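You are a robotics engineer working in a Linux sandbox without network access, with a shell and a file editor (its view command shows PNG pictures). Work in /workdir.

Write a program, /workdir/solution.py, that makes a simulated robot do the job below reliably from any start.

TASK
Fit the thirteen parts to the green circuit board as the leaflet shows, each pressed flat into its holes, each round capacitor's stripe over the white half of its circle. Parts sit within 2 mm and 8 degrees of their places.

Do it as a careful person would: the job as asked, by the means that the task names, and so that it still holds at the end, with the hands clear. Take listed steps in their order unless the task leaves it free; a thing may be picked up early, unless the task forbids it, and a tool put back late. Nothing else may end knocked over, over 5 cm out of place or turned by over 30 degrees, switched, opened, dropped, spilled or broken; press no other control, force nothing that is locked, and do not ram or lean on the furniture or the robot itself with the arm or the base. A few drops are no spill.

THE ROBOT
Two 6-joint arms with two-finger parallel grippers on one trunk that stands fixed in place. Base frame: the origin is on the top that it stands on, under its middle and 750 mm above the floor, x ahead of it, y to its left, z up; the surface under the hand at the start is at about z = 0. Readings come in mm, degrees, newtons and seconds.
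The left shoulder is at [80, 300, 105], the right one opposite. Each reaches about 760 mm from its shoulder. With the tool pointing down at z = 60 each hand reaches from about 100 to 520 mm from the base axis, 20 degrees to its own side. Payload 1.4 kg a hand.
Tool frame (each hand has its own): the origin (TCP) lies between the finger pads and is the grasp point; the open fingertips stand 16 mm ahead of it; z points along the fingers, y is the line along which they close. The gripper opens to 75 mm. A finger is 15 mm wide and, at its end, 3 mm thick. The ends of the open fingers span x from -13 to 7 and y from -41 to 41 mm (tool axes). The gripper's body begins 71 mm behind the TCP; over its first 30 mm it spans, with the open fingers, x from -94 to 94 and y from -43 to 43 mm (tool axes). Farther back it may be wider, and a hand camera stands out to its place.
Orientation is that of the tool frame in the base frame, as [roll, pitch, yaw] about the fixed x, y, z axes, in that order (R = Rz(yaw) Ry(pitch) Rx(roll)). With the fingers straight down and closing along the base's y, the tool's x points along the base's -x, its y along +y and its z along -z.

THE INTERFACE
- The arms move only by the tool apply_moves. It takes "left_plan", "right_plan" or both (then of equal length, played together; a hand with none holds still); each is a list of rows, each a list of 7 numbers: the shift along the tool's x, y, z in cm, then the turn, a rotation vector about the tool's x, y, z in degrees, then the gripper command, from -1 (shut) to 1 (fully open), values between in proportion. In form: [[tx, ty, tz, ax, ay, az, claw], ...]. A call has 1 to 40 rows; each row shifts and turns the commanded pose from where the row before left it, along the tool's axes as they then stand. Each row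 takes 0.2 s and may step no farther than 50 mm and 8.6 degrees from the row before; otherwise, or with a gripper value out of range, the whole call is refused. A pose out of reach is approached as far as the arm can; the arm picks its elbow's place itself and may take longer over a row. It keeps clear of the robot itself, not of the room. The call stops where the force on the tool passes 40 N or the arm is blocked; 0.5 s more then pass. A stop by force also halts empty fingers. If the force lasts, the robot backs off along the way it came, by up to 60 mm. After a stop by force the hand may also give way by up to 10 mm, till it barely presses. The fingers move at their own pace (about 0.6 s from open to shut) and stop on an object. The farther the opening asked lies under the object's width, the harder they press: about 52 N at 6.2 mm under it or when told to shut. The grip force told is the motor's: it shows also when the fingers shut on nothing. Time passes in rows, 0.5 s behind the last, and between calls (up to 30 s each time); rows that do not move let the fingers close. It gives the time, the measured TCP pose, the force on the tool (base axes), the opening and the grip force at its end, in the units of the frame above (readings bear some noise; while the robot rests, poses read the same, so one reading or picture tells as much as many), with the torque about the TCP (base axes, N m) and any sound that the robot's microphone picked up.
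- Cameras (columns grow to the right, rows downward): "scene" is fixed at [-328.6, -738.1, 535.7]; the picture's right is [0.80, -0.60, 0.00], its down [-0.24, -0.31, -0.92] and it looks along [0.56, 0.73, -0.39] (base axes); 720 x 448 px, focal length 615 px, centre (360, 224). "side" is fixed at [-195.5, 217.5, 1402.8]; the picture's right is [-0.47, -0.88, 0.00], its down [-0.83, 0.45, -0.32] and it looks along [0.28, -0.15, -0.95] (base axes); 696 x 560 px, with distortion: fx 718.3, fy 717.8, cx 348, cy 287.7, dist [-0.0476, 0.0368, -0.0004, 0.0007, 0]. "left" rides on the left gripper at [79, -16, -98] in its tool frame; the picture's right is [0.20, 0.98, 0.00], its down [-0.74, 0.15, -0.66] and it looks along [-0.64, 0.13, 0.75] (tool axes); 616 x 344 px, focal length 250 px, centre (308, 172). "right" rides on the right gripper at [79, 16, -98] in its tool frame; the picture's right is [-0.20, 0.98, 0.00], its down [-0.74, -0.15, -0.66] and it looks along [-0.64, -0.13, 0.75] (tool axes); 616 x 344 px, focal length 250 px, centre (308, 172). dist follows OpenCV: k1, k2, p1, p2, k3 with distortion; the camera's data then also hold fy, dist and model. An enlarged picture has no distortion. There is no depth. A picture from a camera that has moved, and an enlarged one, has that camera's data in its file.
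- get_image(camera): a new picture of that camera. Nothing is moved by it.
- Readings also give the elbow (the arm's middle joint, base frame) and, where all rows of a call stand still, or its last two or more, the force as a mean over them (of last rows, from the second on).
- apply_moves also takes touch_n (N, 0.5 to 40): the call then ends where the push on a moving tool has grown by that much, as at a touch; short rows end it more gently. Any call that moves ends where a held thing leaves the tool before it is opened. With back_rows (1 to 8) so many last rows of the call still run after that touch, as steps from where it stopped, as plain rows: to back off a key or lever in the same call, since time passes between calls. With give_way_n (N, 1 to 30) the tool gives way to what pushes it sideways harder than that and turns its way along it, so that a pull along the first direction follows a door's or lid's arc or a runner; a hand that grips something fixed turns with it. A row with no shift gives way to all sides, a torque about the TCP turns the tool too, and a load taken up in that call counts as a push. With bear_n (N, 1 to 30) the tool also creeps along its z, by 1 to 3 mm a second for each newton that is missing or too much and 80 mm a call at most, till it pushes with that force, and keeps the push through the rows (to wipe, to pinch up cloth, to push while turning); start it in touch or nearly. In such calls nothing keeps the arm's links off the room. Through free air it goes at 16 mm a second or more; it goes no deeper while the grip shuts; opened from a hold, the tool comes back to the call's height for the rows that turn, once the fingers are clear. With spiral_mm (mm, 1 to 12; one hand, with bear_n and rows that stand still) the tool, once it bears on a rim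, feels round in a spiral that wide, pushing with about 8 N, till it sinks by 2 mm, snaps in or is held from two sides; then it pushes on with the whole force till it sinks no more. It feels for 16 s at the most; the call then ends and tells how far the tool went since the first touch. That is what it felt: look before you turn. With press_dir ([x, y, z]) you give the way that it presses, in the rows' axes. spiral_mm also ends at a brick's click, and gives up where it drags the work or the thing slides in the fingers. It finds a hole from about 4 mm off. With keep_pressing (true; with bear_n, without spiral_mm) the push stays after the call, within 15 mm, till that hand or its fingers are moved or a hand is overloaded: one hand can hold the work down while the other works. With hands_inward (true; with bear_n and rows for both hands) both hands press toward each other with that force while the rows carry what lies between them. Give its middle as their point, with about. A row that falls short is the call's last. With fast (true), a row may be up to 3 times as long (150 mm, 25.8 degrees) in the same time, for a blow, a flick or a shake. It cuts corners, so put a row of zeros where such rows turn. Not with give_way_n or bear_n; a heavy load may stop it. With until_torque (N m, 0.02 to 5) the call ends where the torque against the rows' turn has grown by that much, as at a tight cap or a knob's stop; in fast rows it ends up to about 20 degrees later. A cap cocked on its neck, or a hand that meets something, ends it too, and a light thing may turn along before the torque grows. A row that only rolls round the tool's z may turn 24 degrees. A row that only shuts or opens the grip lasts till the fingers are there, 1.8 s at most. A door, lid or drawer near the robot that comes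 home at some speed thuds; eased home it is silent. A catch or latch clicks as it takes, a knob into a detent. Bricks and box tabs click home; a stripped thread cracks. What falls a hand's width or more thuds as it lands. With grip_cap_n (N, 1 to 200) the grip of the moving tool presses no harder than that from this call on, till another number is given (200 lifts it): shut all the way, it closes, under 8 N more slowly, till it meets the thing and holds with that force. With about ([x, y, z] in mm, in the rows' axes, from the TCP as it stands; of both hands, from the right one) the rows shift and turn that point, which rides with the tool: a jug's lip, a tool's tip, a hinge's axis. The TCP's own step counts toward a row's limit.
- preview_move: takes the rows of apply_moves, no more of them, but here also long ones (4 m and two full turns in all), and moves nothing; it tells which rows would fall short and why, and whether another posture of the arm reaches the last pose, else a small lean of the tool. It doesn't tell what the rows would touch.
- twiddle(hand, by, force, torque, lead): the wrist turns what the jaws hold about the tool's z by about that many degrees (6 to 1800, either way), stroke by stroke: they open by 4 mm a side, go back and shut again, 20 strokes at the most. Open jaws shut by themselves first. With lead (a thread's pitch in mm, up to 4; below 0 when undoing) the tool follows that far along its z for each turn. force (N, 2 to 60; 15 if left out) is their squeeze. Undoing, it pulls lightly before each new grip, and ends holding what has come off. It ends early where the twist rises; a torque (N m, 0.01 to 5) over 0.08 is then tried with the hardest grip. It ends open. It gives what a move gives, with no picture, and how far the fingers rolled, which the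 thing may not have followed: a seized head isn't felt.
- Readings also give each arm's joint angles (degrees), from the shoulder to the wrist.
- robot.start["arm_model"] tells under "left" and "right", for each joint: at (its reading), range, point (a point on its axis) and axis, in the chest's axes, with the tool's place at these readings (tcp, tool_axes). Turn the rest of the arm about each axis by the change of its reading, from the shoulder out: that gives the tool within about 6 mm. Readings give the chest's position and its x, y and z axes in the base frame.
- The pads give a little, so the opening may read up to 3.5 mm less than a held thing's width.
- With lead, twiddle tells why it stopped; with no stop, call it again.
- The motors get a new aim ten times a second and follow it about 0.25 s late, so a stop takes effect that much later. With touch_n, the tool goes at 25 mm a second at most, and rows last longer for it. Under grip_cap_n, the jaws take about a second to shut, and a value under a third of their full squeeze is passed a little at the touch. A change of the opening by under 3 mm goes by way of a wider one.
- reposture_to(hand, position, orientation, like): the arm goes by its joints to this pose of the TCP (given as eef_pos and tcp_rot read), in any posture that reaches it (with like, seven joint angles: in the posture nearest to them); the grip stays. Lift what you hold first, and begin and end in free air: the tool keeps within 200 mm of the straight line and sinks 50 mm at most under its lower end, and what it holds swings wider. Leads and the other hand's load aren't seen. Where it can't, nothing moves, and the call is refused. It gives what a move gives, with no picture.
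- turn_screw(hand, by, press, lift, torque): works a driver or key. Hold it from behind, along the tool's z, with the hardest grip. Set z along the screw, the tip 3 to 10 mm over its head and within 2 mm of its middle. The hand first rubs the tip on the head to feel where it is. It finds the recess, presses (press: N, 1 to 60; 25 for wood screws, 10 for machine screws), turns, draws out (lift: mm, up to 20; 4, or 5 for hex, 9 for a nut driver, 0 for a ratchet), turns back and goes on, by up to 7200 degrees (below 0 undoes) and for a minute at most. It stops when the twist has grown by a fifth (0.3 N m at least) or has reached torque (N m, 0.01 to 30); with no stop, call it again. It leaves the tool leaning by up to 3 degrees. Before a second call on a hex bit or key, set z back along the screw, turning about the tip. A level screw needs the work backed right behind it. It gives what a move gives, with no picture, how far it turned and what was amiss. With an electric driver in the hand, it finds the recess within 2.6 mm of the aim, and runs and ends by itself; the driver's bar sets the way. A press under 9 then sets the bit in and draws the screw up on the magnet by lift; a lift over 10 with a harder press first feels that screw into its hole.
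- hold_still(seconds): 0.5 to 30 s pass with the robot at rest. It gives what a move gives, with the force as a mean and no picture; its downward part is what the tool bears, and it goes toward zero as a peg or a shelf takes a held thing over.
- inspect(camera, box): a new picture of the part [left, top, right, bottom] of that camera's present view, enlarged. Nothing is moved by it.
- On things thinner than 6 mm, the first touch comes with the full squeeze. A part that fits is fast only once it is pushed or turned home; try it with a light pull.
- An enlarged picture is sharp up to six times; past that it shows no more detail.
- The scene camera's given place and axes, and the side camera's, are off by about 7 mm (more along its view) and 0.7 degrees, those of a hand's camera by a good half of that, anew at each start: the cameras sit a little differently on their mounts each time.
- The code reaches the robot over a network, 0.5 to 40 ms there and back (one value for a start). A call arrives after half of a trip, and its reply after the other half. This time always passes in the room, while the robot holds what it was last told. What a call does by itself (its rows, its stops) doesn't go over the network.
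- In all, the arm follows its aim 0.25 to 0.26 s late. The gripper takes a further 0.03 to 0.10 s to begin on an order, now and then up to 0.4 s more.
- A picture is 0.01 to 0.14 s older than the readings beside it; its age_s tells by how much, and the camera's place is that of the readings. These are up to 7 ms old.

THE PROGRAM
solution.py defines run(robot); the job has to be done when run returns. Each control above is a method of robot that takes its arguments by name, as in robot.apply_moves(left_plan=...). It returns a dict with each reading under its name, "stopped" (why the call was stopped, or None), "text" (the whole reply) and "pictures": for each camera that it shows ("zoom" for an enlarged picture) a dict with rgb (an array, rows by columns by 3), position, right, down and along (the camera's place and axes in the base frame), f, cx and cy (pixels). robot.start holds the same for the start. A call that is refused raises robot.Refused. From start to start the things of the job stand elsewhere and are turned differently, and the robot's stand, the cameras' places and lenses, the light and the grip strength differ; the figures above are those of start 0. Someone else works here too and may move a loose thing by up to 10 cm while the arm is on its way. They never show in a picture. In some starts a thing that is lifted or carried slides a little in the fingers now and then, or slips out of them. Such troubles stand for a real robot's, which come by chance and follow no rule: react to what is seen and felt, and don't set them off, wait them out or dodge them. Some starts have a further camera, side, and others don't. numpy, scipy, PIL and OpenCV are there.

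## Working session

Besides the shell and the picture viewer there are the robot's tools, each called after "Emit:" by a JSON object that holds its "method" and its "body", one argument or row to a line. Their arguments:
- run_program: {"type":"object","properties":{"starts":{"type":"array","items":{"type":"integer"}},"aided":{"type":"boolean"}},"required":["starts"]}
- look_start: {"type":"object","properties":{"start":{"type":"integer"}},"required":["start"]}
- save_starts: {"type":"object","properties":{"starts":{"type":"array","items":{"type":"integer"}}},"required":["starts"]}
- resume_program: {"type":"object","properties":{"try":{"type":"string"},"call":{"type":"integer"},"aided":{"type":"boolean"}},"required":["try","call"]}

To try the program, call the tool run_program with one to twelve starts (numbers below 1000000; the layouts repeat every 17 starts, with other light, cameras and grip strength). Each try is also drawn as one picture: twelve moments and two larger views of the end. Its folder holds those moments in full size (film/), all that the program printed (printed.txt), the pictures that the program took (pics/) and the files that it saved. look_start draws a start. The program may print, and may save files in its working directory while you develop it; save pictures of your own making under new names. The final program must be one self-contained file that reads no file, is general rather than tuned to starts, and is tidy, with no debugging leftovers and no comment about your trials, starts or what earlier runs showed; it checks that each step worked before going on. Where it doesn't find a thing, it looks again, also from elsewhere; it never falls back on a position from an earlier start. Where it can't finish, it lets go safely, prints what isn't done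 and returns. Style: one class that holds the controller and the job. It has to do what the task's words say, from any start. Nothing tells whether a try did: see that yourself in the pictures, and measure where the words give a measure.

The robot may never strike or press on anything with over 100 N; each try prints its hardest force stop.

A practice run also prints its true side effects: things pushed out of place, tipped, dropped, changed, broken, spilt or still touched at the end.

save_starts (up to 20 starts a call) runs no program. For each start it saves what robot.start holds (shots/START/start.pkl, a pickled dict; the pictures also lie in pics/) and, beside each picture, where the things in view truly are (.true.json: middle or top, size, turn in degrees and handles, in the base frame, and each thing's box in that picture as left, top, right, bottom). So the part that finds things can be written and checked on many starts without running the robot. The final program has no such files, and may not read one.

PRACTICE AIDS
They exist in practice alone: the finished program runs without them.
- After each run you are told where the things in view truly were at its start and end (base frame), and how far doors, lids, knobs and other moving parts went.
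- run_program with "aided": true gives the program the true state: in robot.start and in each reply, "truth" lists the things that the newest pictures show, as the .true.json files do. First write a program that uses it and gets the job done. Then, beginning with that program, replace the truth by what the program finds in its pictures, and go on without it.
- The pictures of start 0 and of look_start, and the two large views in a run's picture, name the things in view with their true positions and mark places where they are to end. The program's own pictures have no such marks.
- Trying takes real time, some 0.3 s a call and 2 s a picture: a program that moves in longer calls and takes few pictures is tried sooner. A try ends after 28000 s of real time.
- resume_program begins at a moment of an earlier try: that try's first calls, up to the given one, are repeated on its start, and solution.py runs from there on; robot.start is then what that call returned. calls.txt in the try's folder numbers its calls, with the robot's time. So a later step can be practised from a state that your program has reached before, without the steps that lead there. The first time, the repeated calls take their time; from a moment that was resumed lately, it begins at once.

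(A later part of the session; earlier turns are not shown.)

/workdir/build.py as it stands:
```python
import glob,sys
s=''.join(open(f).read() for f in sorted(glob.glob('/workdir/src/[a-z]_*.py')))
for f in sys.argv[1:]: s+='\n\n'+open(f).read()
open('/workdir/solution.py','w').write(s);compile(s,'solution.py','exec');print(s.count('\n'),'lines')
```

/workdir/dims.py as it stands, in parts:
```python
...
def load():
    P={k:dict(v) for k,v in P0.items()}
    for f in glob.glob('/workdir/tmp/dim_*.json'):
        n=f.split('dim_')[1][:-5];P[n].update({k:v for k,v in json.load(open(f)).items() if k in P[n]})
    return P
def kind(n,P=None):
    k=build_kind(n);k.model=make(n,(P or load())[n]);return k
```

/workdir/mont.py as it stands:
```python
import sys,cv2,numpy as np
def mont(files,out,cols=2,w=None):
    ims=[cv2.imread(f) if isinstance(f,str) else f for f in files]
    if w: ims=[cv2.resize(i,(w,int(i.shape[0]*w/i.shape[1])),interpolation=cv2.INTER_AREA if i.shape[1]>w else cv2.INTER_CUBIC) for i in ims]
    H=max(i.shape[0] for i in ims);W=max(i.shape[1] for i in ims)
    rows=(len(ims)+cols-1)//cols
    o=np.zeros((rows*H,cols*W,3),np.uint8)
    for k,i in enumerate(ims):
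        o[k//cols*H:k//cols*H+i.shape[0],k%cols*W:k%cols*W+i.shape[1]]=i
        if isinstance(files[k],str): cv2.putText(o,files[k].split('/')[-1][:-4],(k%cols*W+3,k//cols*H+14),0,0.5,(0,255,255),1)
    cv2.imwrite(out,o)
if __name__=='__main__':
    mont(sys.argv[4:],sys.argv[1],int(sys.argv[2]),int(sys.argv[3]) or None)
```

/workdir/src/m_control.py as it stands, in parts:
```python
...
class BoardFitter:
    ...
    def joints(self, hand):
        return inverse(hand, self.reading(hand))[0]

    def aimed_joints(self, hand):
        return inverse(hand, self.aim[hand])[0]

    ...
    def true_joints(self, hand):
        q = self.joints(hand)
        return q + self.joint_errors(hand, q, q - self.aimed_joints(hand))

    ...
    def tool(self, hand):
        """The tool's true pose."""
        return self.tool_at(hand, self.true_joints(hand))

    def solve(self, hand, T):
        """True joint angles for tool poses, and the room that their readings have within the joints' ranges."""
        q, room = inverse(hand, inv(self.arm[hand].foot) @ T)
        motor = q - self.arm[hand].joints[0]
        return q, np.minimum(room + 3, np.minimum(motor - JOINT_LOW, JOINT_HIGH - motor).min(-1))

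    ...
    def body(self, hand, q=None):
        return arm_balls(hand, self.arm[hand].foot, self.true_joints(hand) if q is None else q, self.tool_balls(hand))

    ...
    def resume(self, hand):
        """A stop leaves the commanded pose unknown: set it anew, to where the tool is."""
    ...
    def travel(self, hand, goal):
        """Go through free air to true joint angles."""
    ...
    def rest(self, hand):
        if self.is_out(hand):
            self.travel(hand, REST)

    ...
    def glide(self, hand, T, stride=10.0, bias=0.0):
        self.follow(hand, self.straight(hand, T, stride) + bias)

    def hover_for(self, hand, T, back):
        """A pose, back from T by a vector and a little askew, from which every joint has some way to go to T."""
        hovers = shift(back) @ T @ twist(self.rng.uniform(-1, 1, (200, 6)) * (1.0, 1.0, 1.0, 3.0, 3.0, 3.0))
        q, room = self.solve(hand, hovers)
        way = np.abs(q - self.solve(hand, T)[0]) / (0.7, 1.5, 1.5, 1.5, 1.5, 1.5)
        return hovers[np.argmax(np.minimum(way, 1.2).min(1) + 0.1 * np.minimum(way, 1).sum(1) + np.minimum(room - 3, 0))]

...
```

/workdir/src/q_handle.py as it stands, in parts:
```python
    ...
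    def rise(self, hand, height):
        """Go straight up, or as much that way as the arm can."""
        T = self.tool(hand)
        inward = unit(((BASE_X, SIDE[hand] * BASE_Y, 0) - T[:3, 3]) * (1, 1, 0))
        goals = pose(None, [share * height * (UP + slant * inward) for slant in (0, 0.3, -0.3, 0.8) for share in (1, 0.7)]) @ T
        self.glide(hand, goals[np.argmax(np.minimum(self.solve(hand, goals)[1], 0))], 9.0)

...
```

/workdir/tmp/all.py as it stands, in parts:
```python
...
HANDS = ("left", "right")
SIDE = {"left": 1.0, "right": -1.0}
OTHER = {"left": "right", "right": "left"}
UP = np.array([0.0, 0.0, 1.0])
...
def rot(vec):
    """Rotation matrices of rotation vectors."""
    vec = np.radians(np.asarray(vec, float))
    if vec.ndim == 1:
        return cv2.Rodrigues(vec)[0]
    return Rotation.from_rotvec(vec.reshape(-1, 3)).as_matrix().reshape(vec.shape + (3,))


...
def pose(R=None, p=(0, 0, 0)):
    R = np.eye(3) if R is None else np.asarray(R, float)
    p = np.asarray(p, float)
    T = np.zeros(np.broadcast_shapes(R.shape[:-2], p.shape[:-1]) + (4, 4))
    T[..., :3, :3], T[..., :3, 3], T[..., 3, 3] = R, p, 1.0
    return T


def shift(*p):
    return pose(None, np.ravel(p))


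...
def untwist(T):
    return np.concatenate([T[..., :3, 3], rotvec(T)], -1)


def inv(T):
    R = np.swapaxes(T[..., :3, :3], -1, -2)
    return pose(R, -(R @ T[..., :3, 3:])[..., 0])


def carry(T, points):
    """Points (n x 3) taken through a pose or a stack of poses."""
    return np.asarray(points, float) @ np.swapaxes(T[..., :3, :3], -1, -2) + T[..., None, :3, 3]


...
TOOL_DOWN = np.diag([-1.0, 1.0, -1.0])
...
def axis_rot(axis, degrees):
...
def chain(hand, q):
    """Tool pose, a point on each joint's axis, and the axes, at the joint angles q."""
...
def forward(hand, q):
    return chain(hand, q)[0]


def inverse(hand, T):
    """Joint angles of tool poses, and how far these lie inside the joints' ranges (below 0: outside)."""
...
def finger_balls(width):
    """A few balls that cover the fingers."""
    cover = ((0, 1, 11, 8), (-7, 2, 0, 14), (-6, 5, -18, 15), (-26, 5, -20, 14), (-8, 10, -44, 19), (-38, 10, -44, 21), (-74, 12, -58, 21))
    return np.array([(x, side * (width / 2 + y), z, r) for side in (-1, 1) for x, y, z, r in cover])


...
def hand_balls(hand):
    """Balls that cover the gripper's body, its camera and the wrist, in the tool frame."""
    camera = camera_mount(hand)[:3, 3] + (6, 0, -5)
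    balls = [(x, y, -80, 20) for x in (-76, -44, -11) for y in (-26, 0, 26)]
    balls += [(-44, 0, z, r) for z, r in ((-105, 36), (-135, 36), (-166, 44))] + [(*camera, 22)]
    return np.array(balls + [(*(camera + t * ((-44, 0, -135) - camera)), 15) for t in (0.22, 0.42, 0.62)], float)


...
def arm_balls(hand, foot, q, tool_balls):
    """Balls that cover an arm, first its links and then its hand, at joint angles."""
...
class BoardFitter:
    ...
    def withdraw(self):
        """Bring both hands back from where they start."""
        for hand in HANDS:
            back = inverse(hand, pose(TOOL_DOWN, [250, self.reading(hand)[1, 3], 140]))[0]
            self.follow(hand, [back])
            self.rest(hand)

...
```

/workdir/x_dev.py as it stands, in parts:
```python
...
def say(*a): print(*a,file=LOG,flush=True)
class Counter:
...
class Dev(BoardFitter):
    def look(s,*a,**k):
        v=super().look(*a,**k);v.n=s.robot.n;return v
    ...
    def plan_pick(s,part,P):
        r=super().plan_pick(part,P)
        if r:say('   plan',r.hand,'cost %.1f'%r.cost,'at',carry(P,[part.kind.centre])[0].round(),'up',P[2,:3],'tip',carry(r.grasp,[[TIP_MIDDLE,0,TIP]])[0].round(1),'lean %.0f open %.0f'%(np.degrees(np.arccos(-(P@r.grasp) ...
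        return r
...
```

View /workdir/runs/016_start0/film.png

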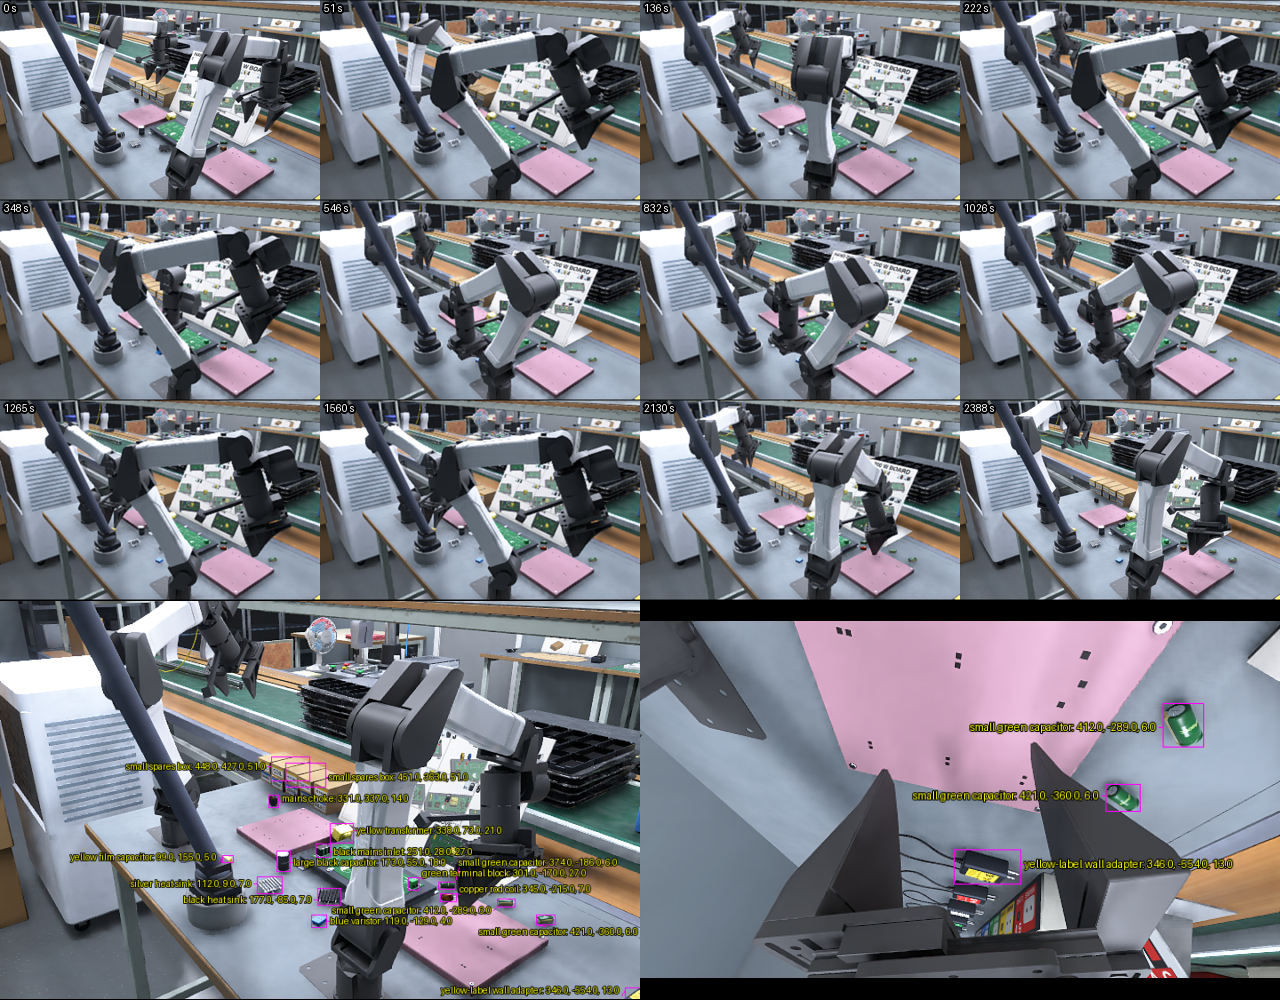

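```bash
cd /workdir && ls -l --time-style=full-iso runs/016_start0 | head -20; ls -l --time-style=full-iso runs/016_start0/v | sed -n '2p;$p'; grep -v "did not get to their place\|] pick$" runs/016_start0/log.txt | sed -n '100,400p' | cut -c1-200 | awk 'NR%6==0 || /TROUBLE|====|rror|FAILED/' | head -70; sed -n '249,260p' runs/016_start0/calls.txt | cut -c1-400; du -sh runs/016_start0; df -h /workdir | tail -1
```

```text
total 2124
-rw-r--r-- 1 agent agent   27776 1970-01-01 00:00:00.000000000 +0000 calls.txt
drwxr-xr-x 2 agent agent    4096 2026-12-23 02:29:29.674037961 +0000 film
-rw-r--r-- 1 agent agent 1977243 1970-01-01 00:00:00.000000000 +0000 film.png
-rw-r--r-- 1 agent agent   29272 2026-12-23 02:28:16.434034872 +0000 log.txt
drwxr-xr-x 2 agent agent   12288 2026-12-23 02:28:16.248856659 +0000 pics
-rw-r--r-- 1 agent agent       0 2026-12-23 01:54:27.408096180 +0000 printed.txt
-rw-r--r-- 1 agent agent  109771 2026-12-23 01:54:27.083704548 +0000 solution.py
drwxr-xr-x 2 agent agent    4096 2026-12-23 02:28:16.434034872 +0000 v
-rw-r--r-- 1 agent agent   67077 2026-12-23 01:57:44.119665689 +0000 0149.pkl
-rw-r--r-- 1 agent agent   98747 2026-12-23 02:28:16.434034872 +0000 ex1159.pkl
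   plan right cost 4.0 at [ 124. -128.    4.] up [ 1.   -0.02  0.02] tip [-1.7  0.   8.3] lean 11 open 32
   plan right cost 4.0 at [ 124. -128.    4.] up [ 1.   -0.03  0.01] tip [-1.7  0.   8.3] lean 11 open 32
   plan right cost 3.9 at [ 124. -128.    4.] up [ 1.   -0.02  0.01] tip [-1.7  0.   8.3] lean 11 open 32
   plan right cost 4.0 at [ 124. -127.    4.] up [ 1.   -0.02  0.02] tip [-1.7  0.   8.3] lean 11 open 32
[597 1120s cpu 114] FAILED varistor
[597 1120s cpu 114] ========= film capacitor
   plan left cost 2.2 at [100. 155.   5.] up [ 1.   -0.   -0.01] tip [-3.5  0.   9.5] lean 0 open 40
   plan left cost 2.2 at [100. 155.   6.] up [ 1.    0.   -0.01] tip [-3.5  0.   9.5] lean 0 open 40
   plan left cost 2.2 at [100. 154.   6.] up [ 1.   -0.   -0.01] tip [-3.5  0.   9.5] lean 0 open 40
   plan left cost 2.2 at [ 99. 155.   6.] up [ 1.   -0.   -0.01] tip [-3.5  0.   9.5] lean 1 open 40
   plan left cost 2.2 at [ 99. 154.   6.] up [ 1.   -0.   -0.01] tip [-3.5  0.   9.5] lean 1 open 40
   plan left cost 2.2 at [ 99. 154.   6.] up [ 1.   -0.   -0.01] tip [-5.   0.   7.5] lean 0 open 40
   plan left cost 2.2 at [ 99. 154.   6.] up [ 1.   -0.   -0.01] tip [-5.   0.   7.5] lean 0 open 40
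   plan left cost 2.2 at [ 99. 154.   6.] up [ 1.   -0.   -0.01] tip [-5.   0.   7.5] lean 0 open 40
   plan left cost 2.2 at [ 99. 154.   6.] up [ 1.   -0.   -0.01] tip [-5.   0.   7.5] lean 1 open 40
   plan left cost 2.2 at [ 99. 155.   6.] up [ 1.    0.   -0.01] tip [-5.   0.   7.5] lean 0 open 40
[1017 2024s cpu 280] FAILED film capacitor
[1017 2024s cpu 280] ========= coil
   plan left cost 21.4 at [ 346. -216.    7.] up [-0.   -1.   -0.03] tip [ 0.4 -1.6 16.6] lean 35 open 27
   plan left cost 20.4 at [ 344. -214.    7.] up [-0.04 -1.   -0.01] tip [ 0.3 -1.3 14.1] lean 34 open 27
   plan right cost 18.7 at [ 345. -214.    7.] up [-0.03 -1.   -0.02] tip [ 0.1  2.2 16.6] lean 21 open 20
  TROUBLE Missing no hand can take the coil @ ['advance', 'pick', 'pick']
  TROUBLE Missing no hand can take the coil @ ['advance', 'pick', 'pick']
   plan right cost 19.4 at [ 347. -216.    7.] up [-0.02 -1.   -0.02] tip [ 0.   1.5 19. ] lean 21 open 20
  TROUBLE Missing no hand can take the coil @ ['advance', 'pick', 'pick']
    try:c.work()
    s.stamp('=========',name);r=super().fit_step(name,slot);s.stamp('done' if r else 'FAILED',name);return r
    if s.parts:raise SystemExit('lost')
249 377.1 s apply_moves
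250 379.1 s apply_moves
251 380.6 s apply_moves
252 382.6 s apply_moves
253 384.1 s apply_moves
254 386.3 s apply_moves
255 387.8 s apply_moves
256 390.2 s apply_moves
257 391.8 s apply_moves
258 394.3 s apply_moves
259 396.6 s apply_moves
260 401.5 s apply_moves
315M	runs/016_start0
/dev/vda        252G  3.8G   78G   5% /
```

```bash
cd /workdir && ls runs/016_start0/v | grep ck | tr '\n' ' ' | cut -c1-300; cat > x_dock.py <<'EOF'
def run(robot):
    c=Dev(Counter(robot))
    for h in HANDS:c.resume(h)
    c.withdraw()
    for ck,name in (('0272','varistor'),('0597','film capacitor')):
        d=pickle.load(open('/workdir/runs/016_start0/v/ck%s.pkl'%ck,'rb'))
        for k in('arm','board','floors','unexplored'):setattr(c,k,d[k])
        c.parts=[Record(**{**p,'kind':c.kinds[p['kind']]}) for p in d['parts']];part=[p for p in c.parts if p.kind.name==name][0]
        plan=c.plan_pick(part,part.pose);h=plan.hand;c.rest(OTHER[h]);c.width[h]=plan.opening;T=part.pose@plan.grasp
        H=c.hover_for(h,T,UP*20);c.travel(h,c.solve(h,H)[0]);say('q',c.solve(h,T),'hover q',c.solve(h,H),T)
        for i in range(2):
            c.glide(h,H);say('hover miss',untwist(inv(H)@c.tool(h)),'trail',c.joints(h)-c.aimed_joints(h))
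            c.glide(h,T,6.);say('miss',untwist(inv(T)@c.tool(h)),'q miss',c.solve(h,T)[0]-c.true_joints(h),'trail',c.joints(h)-c.aimed_joints(h),c.reply[h+'_wrist_force'])
        say(c.reply['text']);c.look(h);c.rise(h,40)
EOF
python3 build.py x_dev.py x_dock.py
```

```text
ck0146.pkl ck0160.pkl ck0169.pkl ck0203.pkl ck0211.pkl ck0227.pkl ck0236.pkl ck0241.pkl ck0246.pkl ck0259.pkl ck0272.pkl ck0285.pkl ck0298.pkl ck0311.pkl ck0324.pkl ck0337.pkl ck0350.pkl ck0363.pkl ck0376.pkl ck0389.pkl ck0402.pkl ck0415.pkl ck0428.pkl ck0441.pkl ck0454.pkl ck0467.pkl ck0480.pkl ck0
2137 lines
```

Emit:
{"method": "run_program", "body": {
  "starts": [0],
  "aided": true
}}

```text
start 0: the program ran to its end; ended at 54 s after 21 calls; force stops 0; side effects: none; picture: runs/017_start0/film.png
truly, at the start (base frame, mm): black mains inlet middle [102.0, 91.0, 8.0], turned -80.0 degrees; yellow film capacitor middle [99.0, 155.0, 5.0], turned -158.0 degrees; blue varistor middle [369.0, -25.0, 4.0], turned -114.0 degrees; mains choke middle [331.0, 337.0, 14.0], turned -103.0 degrees; large black capacitor middle [173.0, 55.0, 18.0], turned -27.0 degrees; silver heat sink middle [112.0, 9.0, 7.0], turned 173.0 degrees; yellow transformer middle [338.0, 73.0, 21.0], turned 179.0 degrees; black heat sink middle [177.0, -85.0, 7.0], turned 135.0 degrees; green terminal block middle [201.0, -139.0, 8.0], turned 62.0 degrees; copper rod coil middle [345.0, -215.0, 7.0], turned -133.0 degrees; small green capacitor middle [374.0, -186.0, 6.0], turned -131.0 degrees; small green capacitor middle [412.0, -289.0, 6.0], turned 53.0 degrees; small green capacitor middle [421.0, -360.0, 6.0], turned 65.0 degrees; small spares box middle [445.0, 299.0, 51.0], turned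 -91.0 degrees; small spares box middle [448.0, 235.0, 51.0], turned -90.0 degrees; small spares box middle [451.0, 363.0, 51.0], turned -92.0 degrees
truly, at the end (base frame, mm): black mains inlet middle [102.0, 91.0, 8.0], turned -80.0 degrees; yellow film capacitor middle [99.0, 155.0, 5.0], turned -158.0 degrees; blue varistor middle [369.0, -25.0, 4.0], turned -114.0 degrees; large black capacitor middle [173.0, 55.0, 18.0], turned -27.0 degrees; silver heat sink middle [112.0, 9.0, 7.0], turned 173.0 degrees; yellow transformer middle [338.0, 73.0, 21.0], turned 179.0 degrees; black heat sink middle [177.0, -85.0, 7.0], turned 135.0 degrees; green terminal block middle [201.0, -139.0, 8.0], turned 62.0 degrees; copper rod coil middle [345.0, -215.0, 7.0], turned -133.0 degrees; small green capacitor middle [374.0, -186.0, 6.0], turned -131.0 degrees; small green capacitor middle [412.0, -289.0, 6.0], turned 53.0 degrees; small green capacitor middle [421.0, -360.0, 6.0], turned 65.0 degrees; yellow-label adapter lead middle [249.0, -581.0, 4.0]; yellow-label wall adapter middle [346.0, -554.0, 13.0], turned -94.0 degrees; small spares box middle [448.0, 235.0, 51.0], turned -90.0 degrees; small spares box middle [445.0, 235.0, 17.0], turned -92.0 degrees
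```

```bash
cd /workdir; cat runs/017_start0/log.txt | cut -c1-600
```

```text
   plan right cost 4.0 at [ 124. -128.    4.] up [ 1.   -0.01  0.01] tip [-1.7  0.   8.3] lean 11 open 32
q (array([ 92.77, -22.34, 150.36,  49.38,  99.67, -99.84]), np.float64(17.460598509688154)) hover q (array([ 94.87, -25.23, 147.98,  53.68, 101.77, -97.35]), np.float64(19.953949392033437)) [[   0.96    0.22    0.18  117.96]
 [   0.21   -0.98    0.05 -129.29]
 [   0.19   -0.01   -0.98   17.33]
 [   0.      0.      0.      1.  ]]
hover miss [18.33  8.84 -3.11 -0.25 -0.15 11.54] trail [-6.57 -0.17 -2.68  1.4  -1.5   5.16]
miss [17.76  8.72 -5.02  0.52 -0.34 12.31] q miss [ 6.73  0.73  1.69 -0.83  0.8  -5.43] trail [-6.46 -1.1  -2.62  1.61  0.13  5.97] [0.9, -0.3, 1.6]
hover miss [18.45 11.19 -4.21 -0.52 -0.06 11.72] trail [-6.62 -0.01 -0.64  0.26 -1.38  5.35]
miss [18.87  9.39 -5.46  0.72 -0.55 12.52] q miss [ 7.4   1.11  1.68 -0.95  1.09 -4.93] trail [-7.12 -1.46 -2.62  1.72 -0.11  5.48] [1.3, 0.4, 2.2]
time_s: 27.9
left_eef_pos: [210.9, 407.9, 197.2]
left_tcp_rot: [179.4, 28.4, -145.4]
left_wrist_force: [0.7, 1.5, 2.4]
left_torque: [-0.07, 0.02, 0.05]
left_gripper_width: 75.0
left_gripper_force: 0.1
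left_joint angles: [-35.0, -32.3, 0.0, 112.4, 71.5, 90.4, -0.3]
left_elbow: [-38.7, 230.0, 328.1]
right_eef_pos: [138.2, -140.5, 23.9]
right_tcp_rot: [-178.4, -8.2, 1.6]
right_wrist_force: [1.3, 0.4, 2.2]
right_torque: [-0.01, -0.03, -0.04]
right_gripper_width: 32.2
right_gripper_force: 0.0
right_joint angles: [85.9, -23.4, 0.0, 148.4, 52.6, 98.0, -96.0]
right_elbow: [54.0, -385.1, 347.0]
right joints allow a turn about the tool's z of: [240.0, 0.0]
chest position: [0.0, -0.1, 105.1]
chest axes: [[1.0, 0.0, 0.0], [0.0, 1.0, 0.0], [0.0, 0.0, 1.0]]
   plan left cost 2.2 at [ 99. 154.   6.] up [ 1.    0.   -0.01] tip [-3.5  0.   9.5] lean 1 open 40
q (array([ 59.22, -23.31, 147.38,  56.29,  90.06,  81.18]), np.float64(27.075416097154545)) hover q (array([ 57.3 , -26.34, 144.35,  61.01,  88.2 ,  77.4 ]), np.float64(27.329979599557802)) [[ -0.93  -0.37   0.01 100.47]
 [ -0.37   0.93   0.01 154.34]
 [ -0.01   0.    -1.    18.13]
 [  0.     0.     0.     1.  ]]
hover miss [-18.93  -4.27  -7.44   1.45  -0.73  -1.17] trail [-6.12  0.05 -2.71  1.15  0.61 -5.68]
miss [-20.37  -4.95  -9.01   1.73  -1.15  -1.08] q miss [ 6.29  0.88  1.85 -0.76 -0.72  5.22] trail [-6.08 -1.23 -2.79  1.55 -0.24 -5.79] [0.9, 1.5, 2.3]
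hover miss [-18.31  -5.02 -10.61   1.41  -0.63  -2.48] trail [-6.03  0.18 -1.27  0.2   0.97 -4.28]
miss [-20.27  -4.71  -8.6    1.73  -1.15  -1.08] q miss [ 6.27  0.93  1.73 -0.68 -0.72  5.21] trail [-6.07 -1.27 -2.67  1.47 -0.24 -5.78] [0.8, 0.6, 2.3]
time_s: 52.1
left_eef_pos: [115.0, 154.9, 27.6]
left_tcp_rot: [-178.2, 0.6, -156.8]
left_wrist_force: [0.8, 0.6, 2.3]
left_torque: [-0.01, 0.04, -0.06]
left_gripper_width: 40.0
left_gripper_force: 0.0
left_joint angles: [53.3, -24.2, 0.0, 145.9, 56.5, 90.2, 76.5]
left_elbow: [7.1, 371.0, 346.0]
right_eef_pos: [169.5, -422.9, 196.4]
right_tcp_rot: [177.7, 24.5, 133.1]
right_wrist_force: [0.5, 0.8, -1.5]
right_torque: [-0.06, -0.01, 0.03]
right_gripper_width: 32.2
right_gripper_force: 0.1
right_joint angles: [-51.5, -32.8, 0.0, 111.6, 76.9, 85.8, -4.2]
right_elbow: [-16.9, -204.1, 327.0]
left joints allow a turn about the tool's z of: [80.0, -30.0]
chest position: [0.0, -0.1, 105.1]
chest axes: [[1.0, 0.0, 0.0], [0.0, 1.0, 0.0], [0.0, 0.0, 1.0]]
```

```bash
cd /workdir && cat > x_prev.py <<'EOF'
def run(robot):
    c=Dev(Counter(robot))
    for h in HANDS:c.resume(h)
    c.withdraw()
    def prev(h,qs):
        P=np.concatenate([[c.aim[h]],forward(h,np.array(qs))]);steps=untwist(inv(P[:-1])@P[1:])/[10,10,10,1,1,1]
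        t=time.time();r=robot.preview_move(**{h+'_plan':[row+[0.] for row in steps.tolist()]});say(h,qs[-1],'%.2f s'%(time.time()-t),list(r.keys()),r['text'][:900])
    prev('right',[[30,-22,130,60,95,-50],[92.77,-22.34,150.36,49.38,99.67,-99.84]])
    prev('right',[[30,-22,130,60,95,-50],[70,-22.34,150.36,49.38,99.67,-99.84]])
    prev('left',[[30,-22,130,60,95,50],[59.22,-23.31,147.38,56.29,90.06,81.18]])
    prev('left',[[30,-22,130,60,95,50],[45,-23.31,147.38,56.29,90.06,81.18],[50,-23.31,147.38,56.29,90.06,81.18],[55,-23.31,147.38,56.29,90.06,81.18],[60,-23.31,147.38,56.29,90.06,81.18],[70,-23.31,147.38,56.29,90.06,81.18]])
    prev('left',[[-30,-22,130,60,95,50],[-30,-40,165,55,90,80]])
    prev('left',[[30,-22,130,60,95,50],[90,0,120,60,90,0]])
EOF
python3 build.py x_dev.py x_prev.py
```

```text
2136 lines
```

Emit:
{"method": "run_program", "body": {
  "starts": [0],
  "aided": true
}}

```text
start 0: the program ran to its end; ended at 9 s after 12 calls; force stops 0; side effects: none; picture: runs/018_start0/film.png
truly, at the start (base frame, mm): black mains inlet middle [102.0, 91.0, 8.0], turned -80.0 degrees; yellow film capacitor middle [99.0, 155.0, 5.0], turned -158.0 degrees; blue varistor middle [369.0, -25.0, 4.0], turned -114.0 degrees; mains choke middle [331.0, 337.0, 14.0], turned -103.0 degrees; large black capacitor middle [173.0, 55.0, 18.0], turned -27.0 degrees; silver heat sink middle [112.0, 9.0, 7.0], turned 173.0 degrees; yellow transformer middle [338.0, 73.0, 21.0], turned 179.0 degrees; black heat sink middle [177.0, -85.0, 7.0], turned 135.0 degrees; green terminal block middle [201.0, -139.0, 8.0], turned 62.0 degrees; copper rod coil middle [345.0, -215.0, 7.0], turned -133.0 degrees; small green capacitor middle [374.0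, -186.0, 6.0], turned -131.0 degrees; small green capacitor middle [412.0, -289.0, 6.0], turned 53.0 degrees; small green capacitor middle [421.0, -360.0, 6.0], turned 65.0 degrees; small spares box middle [445.0, 299.0, 51.0], turned -91.0 degrees; small spares box middle [448.0, 235.0, 51.0], turned -90.0 degrees; small spares box middle [451.0, 363.0, 51.0], turned -92.0 degrees
truly, at the end (base frame, mm): black mains inlet middle [102.0, 91.0, 8.0], turned -80.0 degrees; yellow film capacitor middle [99.0, 155.0, 5.0], turned -158.0 degrees; blue varistor middle [369.0, -25.0, 4.0], turned -114.0 degrees; mains choke middle [331.0, 337.0, 14.0], turned -103.0 degrees; large black capacitor middle [173.0, 55.0, 18.0], turned -27.0 degrees; silver heat sink middle [112.0, 9.0, 7.0], turned 173.0 degrees; yellow transformer middle [338.0, 73.0, 21.0], turned 179.0 degrees; black heat sink middle [177.0, -85.0, 7.0], turned 135.0 degrees; green terminal block middle [201.0, -139.0, 8.0], turned 62.0 degrees; copper rod coil middle [345.0, -215.0, 7.0], turned -133.0 degrees; small green capacitor middle [374.0, -186.0, 6.0], turned -131.0 degrees; small green capacitor middle [412.0, -289.0, 6.0], turned 53.0 degrees; small green capacitor middle [421.0, -360.0, 6.0], turned 65.0 degrees; yellow-label adapter lead middle [249.0, -581.0, 4.0]; yellow-label wall adapter middle [346.0, -554.0, 13.0], turned -94.0 degrees; small spares box middle [448.0, 427.0, 51.0], turned -88.0 degrees
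```

```bash
cd /workdir; cat runs/018_start0/log.txt | cut -c1-1200
```

```text
right [92.77, -22.34, 150.36, 49.38, 99.67, -99.84] 0.30 s ['stopped', 'text', 'right hand would fall short', 'truth', 'pictures'] right hand would fall short: row 2 (row 2: the arm would meet the robot's body; short by 57.0 mm and 34.0 degrees; no clear posture reaches the last pose from here; it does with the tool turned by [-12.0, 8.0, -2.0] degrees about the base axes)
right [70, -22.34, 150.36, 49.38, 99.67, -99.84] 0.24 s ['stopped', 'text', 'right hand would fall short', 'truth', 'pictures'] right hand would fall short: row 2 (row 2: the arm would meet the robot's body; short by 20.0 mm and 14.0 degrees; no clear posture reaches the last pose from here; it does with the tool turned by [-15.0, 3.0, -3.0] degrees about the base axes)
left [59.22, -23.31, 147.38, 56.29, 90.06, 81.18] 0.17 s ['stopped', 'text', 'left hand would fall short', 'truth', 'pictures'] left hand would fall short: row 2 (row 2: the arm would meet the robot's body; short by 32.0 mm and 3.0 degrees; no clear posture reaches the last pose from here)
left [70, -23.31, 147.38, 56.29, 90.06, 81.18] 0.24 s ['stopped', 'text', 'left hand would fall short', 'truth', 'pictures'] left hand would fall short: row 2, 3, 4, 5, 6 (row 2: the arm would meet the robot's body; short by 8.0 mm and 1.0 degrees; no clear posture reaches the last pose from here)
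left [-30, -40, 165, 55, 90, 80] 0.16 s ['stopped', 'text', 'left hand would fall short', 'truth', 'pictures'] left hand would fall short: row 2 (row 2: the arm would meet the robot's body; short by 76.0 mm and 15.0 degrees; no clear posture reaches the last pose from here)
left [90, 0, 120, 60, 90, 0] 0.21 s ['stopped', 'text', 'left hand would fall short', 'truth', 'pictures'] left hand would fall short: row 2 (row 2: the arm would meet the robot's body; short by 13.0 mm and 7.0 degrees; no clear posture reaches the last pose from here; it does with the tool turned by [0.0, 15.0, 0.0] degrees about the base axes)
```

```bash
cd /workdir && cat > x_prev.py <<'EOF'
import re
def run(robot):
    c=Dev(Counter(robot));rng=np.random.default_rng(int(robot.start['left_eef_pos'][0]*10))
    for h in HANDS:c.resume(h)
    c.withdraw();out=[]
    for h in HANDS:
        s=SIDE[h];mid=np.array([20.,5,95,75,90,0]);c.travel(h,mid) if 0 else None
        n=20000;R=rot(rng.normal(size=(n,3))*(25,25,0)*rng.choice([.3,1,2],(n,1)))@axis_rot(2,rng.uniform(0,360,n))@TOOL_DOWN
        P=rng.uniform((-60,-200,10),(200,450,120),(n,3));P[::4,2]+=rng.uniform(0,250,len(P[::4]));P[:,1]*=s
        q,room=inverse(h,pose(R,P));q=q[room>5][:330]
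        for goal in q:
            T=forward(h,goal);away=shift(rng.uniform(120,220),s*rng.uniform(-40,100)*(1 if s*T[1,3]<200 else -1),rng.uniform(0,60))@T;a,room=inverse(h,away)
            if room<5:a=np.array([10.,0,105,70,goal[4],goal[5]])
            qs=np.r_[np.linspace(c.aimed_joints(h),a,5)[1:],np.linspace(a,goal,37)[1:]]
            Pp=np.concatenate([[c.aim[h]],forward(h,qs)]);steps=untwist(inv(Pp[:-1])@Pp[1:])/[10,10,10,1,1,1]
            try:r=robot.preview_move(**{h+'_plan':[row+[0.] for row in steps.tolist()]})
            except robot.Refused as e:say(e);continue
            out.append((h,qs,r['text']))
    pickle.dump(out,open('prev.pkl','wb'))
EOF
python3 build.py x_dev.py x_prev.py
```

```text
2142 lines
```

Emit:
{"method": "run_program", "body": {
  "starts": [0,4],
  "aided": true
}}

```text
start 0: the program ran to its end; ended at 32 s after 666 calls; force stops 0; side effects: none; picture: runs/019_start0/film.png
truly, at the start (base frame, mm): black mains inlet middle [102.0, 91.0, 8.0], turned -80.0 degrees; yellow film capacitor middle [99.0, 155.0, 5.0], turned -158.0 degrees; blue varistor middle [369.0, -25.0, 4.0], turned -114.0 degrees; mains choke middle [331.0, 337.0, 14.0], turned -103.0 degrees; large black capacitor middle [173.0, 55.0, 18.0], turned -27.0 degrees; silver heat sink middle [112.0, 9.0, 7.0], turned 173.0 degrees; yellow transformer middle [338.0, 73.0, 21.0], turned 179.0 degrees; black heat sink middle [177.0, -85.0, 7.0], turned 135.0 degrees; green terminal block middle [201.0, -139.0, 8.0], turned 62.0 degrees; copper rod coil middle [345.0, -215.0, 7.0], turned -133.0 degrees; small green capacitor middle [374.0, -186.0, 6.0], turned -131.0 degrees; small green capacitor middle [412.0, -289.0,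 6.0], turned 53.0 degrees; small green capacitor middle [421.0, -360.0, 6.0], turned 65.0 degrees; small spares box middle [445.0, 299.0, 51.0], turned -91.0 degrees; small spares box middle [448.0, 235.0, 51.0], turned -90.0 degrees; small spares box middle [451.0, 363.0, 51.0], turned -92.0 degrees
truly, at the end (base frame, mm): black mains inlet middle [102.0, 91.0, 8.0], turned -80.0 degrees; yellow film capacitor middle [99.0, 155.0, 5.0], turned -158.0 degrees; blue varistor middle [369.0, -25.0, 4.0], turned -114.0 degrees; mains choke middle [331.0, 337.0, 14.0], turned -103.0 degrees; large black capacitor middle [173.0, 55.0, 18.0], turned -27.0 degrees; silver heat sink middle [112.0, 9.0, 7.0], turned 173.0 degrees; yellow transformer middle [338.0, 73.0, 21.0], turned 179.0 degrees; black heat sink middle [177.0, -85.0, 7.0], turned 135.0 degrees; green terminal block middle [201.0, -139.0, 8.0], turned 62.0 degrees; copper rod coil middle [345.0, -215.0, 7.0], turned -133.0 degrees; small green capacitor middle [374.0, -186.0, 6.0], turned -131.0 degrees; small green capacitor middle [412.0, -289.0, 6.0], turned 53.0 degrees; small green capacitor middle [421.0, -360.0, 6.0], turned 65.0 degrees; yellow-label adapter lead middle [249.0, -581.0, 4.0]; yellow-label wall adapter middle [346.0, -554.0, 13.0], turned -94.0 degrees; small spares box middle [448.0, 427.0, 51.0], turned -88.0 degrees

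start 4: the program ran to its end; ended at 15 s after 666 calls; force stops 0; side effects: none; picture: runs/019_start4/film.png
truly, at the start (base frame, mm): black mains inlet middle [82.0, 627.0, 8.0], turned -133.0 degrees; yellow film capacitor middle [320.0, 818.0, 5.0], turned 108.0 degrees; blue varistor middle [145.0, 747.0, 4.0], turned 81.0 degrees; mains choke middle [301.0, 786.0, 12.0], turned 168.0 degrees; large black capacitor middle [87.0, 781.0, 18.0], turned -8.0 degrees; silver heat sink middle [368.0, 567.0, 7.0], turned -48.0 degrees; yellow transformer middle [339.0, 633.0, 27.0], turned 180.0 degrees; black heat sink middle [132.0, 470.0, 7.0], turned 51.0 degrees; green terminal block middle [427.0, 49.0, 6.0], turned 116.0 degrees; copper rod coil middle [185.0, 403.0, 7.0], turned -52.0 degrees; small green capacitor middle [436.0, 191.0, 6.0], turned -18.0 degrees; small green capacitor middle [266.0, 23.0, 6.0], turned 91.0 degrees; small green capacitor middle [216.0, 15.0, 6.0], turned -165.0 degrees; red-label wall adapter middle [346.0, -189.0, 13.0], turned -87.0 degrees; yellow-ring barrel plug middle [352.0, -113.0, 6.0], turned -94.0 degrees; burn-in chart middle [609.0, -180.0, 94.0], turned -90.0 degrees
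truly, at the end (base frame, mm): black mains inlet middle [82.0, 627.0, 8.0], turned -133.0 degrees; yellow film capacitor middle [320.0, 818.0, 5.0], turned 108.0 degrees; blue varistor middle [145.0, 747.0, 4.0], turned 81.0 degrees; mains choke middle [301.0, 786.0, 12.0], turned 168.0 degrees; large black capacitor middle [87.0, 781.0, 18.0], turned -8.0 degrees; silver heat sink middle [368.0, 567.0, 7.0], turned -48.0 degrees; yellow transformer middle [339.0, 633.0, 27.0], turned 180.0 degrees; black heat sink middle [132.0, 470.0, 7.0], turned 51.0 degrees; green terminal block middle [427.0, 49.0, 6.0], turned 116.0 degrees; copper rod coil middle [185.0, 403.0, 7.0], turned -52.0 degrees; small green capacitor middle [436.0, 191.0, 6.0], turned -18.0 degrees; small green capacitor middle [266.0, 23.0, 6.0], turned 91.0 degrees; small green capacitor middle [216.0, 15.0, 6.0], turned -165.0 degrees; leaflet middle [494.0, 436.0, 133.0], turned -91.0 degrees; red-label wall adapter middle [346.0, -189.0, 13.0], turned -87.0 degrees; yellow-ring barrel plug middle [352.0, -113.0, 6.0], turned -94.0 degrees
```

```bash
cd /workdir; python3 - <<'EOF'
import pickle,re,collections
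for k in (0,4):
    d=pickle.load(open(f'runs/019_start{k}/prev.pkl','rb'))
    print(len(d),collections.Counter(re.sub(r'[-\d.]+','',(re.findall(r'\(row \d+: ([^;)]*)',t) or [t[:60]])[0]) for h,q,t in d))
print(d[3][2],d[7][2])
EOF
```

```text
660 Counter({"the arm would meet the robot's body": 351, 'every row is in reach': 294, 'the arm would meet the other arm': 15})
660 Counter({"the arm would meet the robot's body": 360, 'every row is in reach': 280, 'the arm would meet the other arm': 20})
every row is in reach every row is in reach
```

```bash
cd /workdir && export OMP_NUM_THREADS=1 && cat > t_body.py <<'EOF'
from dev import *
import re
free=[];hit=[]
for k in (0,4):
    for h,qs,t in pickle.load(open(f'runs/019_start{k}/prev.pkl','rb')):
        m=re.findall(r'\(row (\d+): ([^;)]*)',t)
        r=int(m[0][0]) if m else 41
        free+=[(h,q) for q in qs[3:r-1]]
        if m and 'body' in m[0][1] and r>5:hit.append((h,qs[r-1],qs[r-2]))
print(len(free),len(hit))
def balls(h,q):
    b=arm_balls(h,np.eye(4),q,np.r_[finger_balls(37),hand_balls(h)]);b[...,1]*=SIDE[h];return b
F=np.concatenate([balls(h,np.array([q for g,q in free if g==h])) for h in HANDS]);H=np.concatenate([balls(h,np.array([q for g,q,_ in hit if g==h])) for h in HANDS])
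pickle.dump((free,hit),open('tmp/body.pkl','wb'))
from scipy.spatial import cKDTree
xs=np.arange(-200,200,5.);ys=np.arange(-200,480,5.);ims=[]
for z in (20,60,100,150,220,300):
    P=np.stack(np.meshgrid(xs,ys,indexing='ij'),-1).reshape(-1,2);P=np.c_[P,np.full(len(P),z)];d=np.full(len(P),1e3)
    for j in range(4,F.shape[1]):d=np.minimum(d,cKDTree(F[:,j,:3]).query(P)[0]-F[0,j,3])
    im=cv2.applyColorMap(np.clip(d*2.5,0,255).astype(np.uint8).reshape(len(xs),len(ys))[::-1,::-1].copy(),cv2.COLORMAP_JET);im=cv2.resize(im,None,fx=4,fy=4)
    for y in(0,100,200,300):
        for x in(-100,0,100):cv2.circle(im,(int((480-y)*.8),int((200-x)*.8)),2,(255,255,255),-1)
    cv2.putText(im,str(z),(5,20),0,.6,(255,255,255));ims.append(im)
cv2.imwrite('tmp/body.png',np.vstack([np.hstack(ims[i:i+2]) for i in(0,2,4)]))
EOF
python3 t_body.py
```

```text
39230 663
```

View /workdir/tmp/body.png

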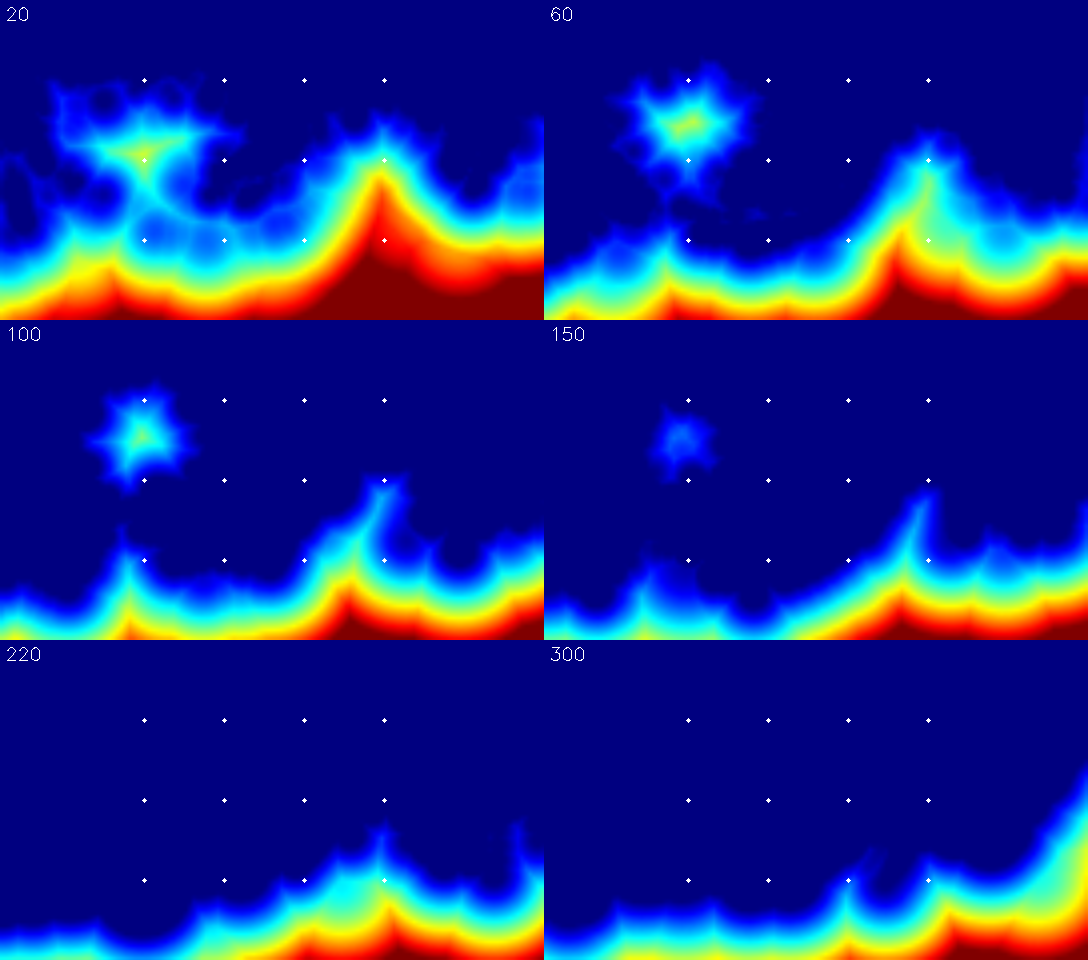

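```bash
cd /workdir && export OMP_NUM_THREADS=1 && cat > t_body2.py <<'EOF'
from dev import *
free,hit=pickle.load(open('tmp/body.pkl','rb'))
import matplotlib
EOF
python3 -c "import matplotlib" ; cat > t_body2.py <<'EOF'
from dev import *
free,hit=pickle.load(open('tmp/body.pkl','rb'))
qf=np.array([q for h,q in free]);qh=np.array([q for h,q,_ in hit]);sf=np.array([SIDE[h] for h,q in free]);sh=np.array([SIDE[h[0]] for h in hit])
def feats(q,s):
    T=np.where(s[:,None,None]>0,forward('left',q),forward('right',q));p=np.where(s[:,None,None]>0,chain('left',q)[1],chain('right',q)[1])
    pts=np.concatenate([carry(T,[[0,0,0],[-44,0,-80],[79,0,-98]]),p[:,[4,3,2]]],1);pts[...,1]*=s[:,None];return pts
F,H=feats(qf,sf),feats(qh,sh);ims=[]
for j,name in enumerate(('tcp','body','cam','wrist','pitch','elbow')):
    im=np.zeros((440,660,3),np.uint8)
    px=lambda p:(int(480-p[1]),int(280-p[0]))
    for p in F[::4,j]:cv2.circle(im,px(p),1,(0,110,0),-1)
    for p in H[:,j]:cv2.circle(im,px(p),2,(0,0,255),-1)
    for y in(0,100,200,300):
        for x in(-100,0,100,200):cv2.circle(im,px((x,y)),2,(255,255,255),-1)
    cv2.putText(im,name,(5,20),0,.6,(255,255,255));ims.append(im)
cv2.imwrite('tmp/body.png',np.vstack([np.hstack(ims[i:i+2]) for i in(0,2,4)]))
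EOF
python3 t_body2.py
```

```text
Traceback (most recent call last):
  File "<string>", line 1, in <module>
    import matplotlib
ModuleNotFoundError: No module named 'matplotlib'
```

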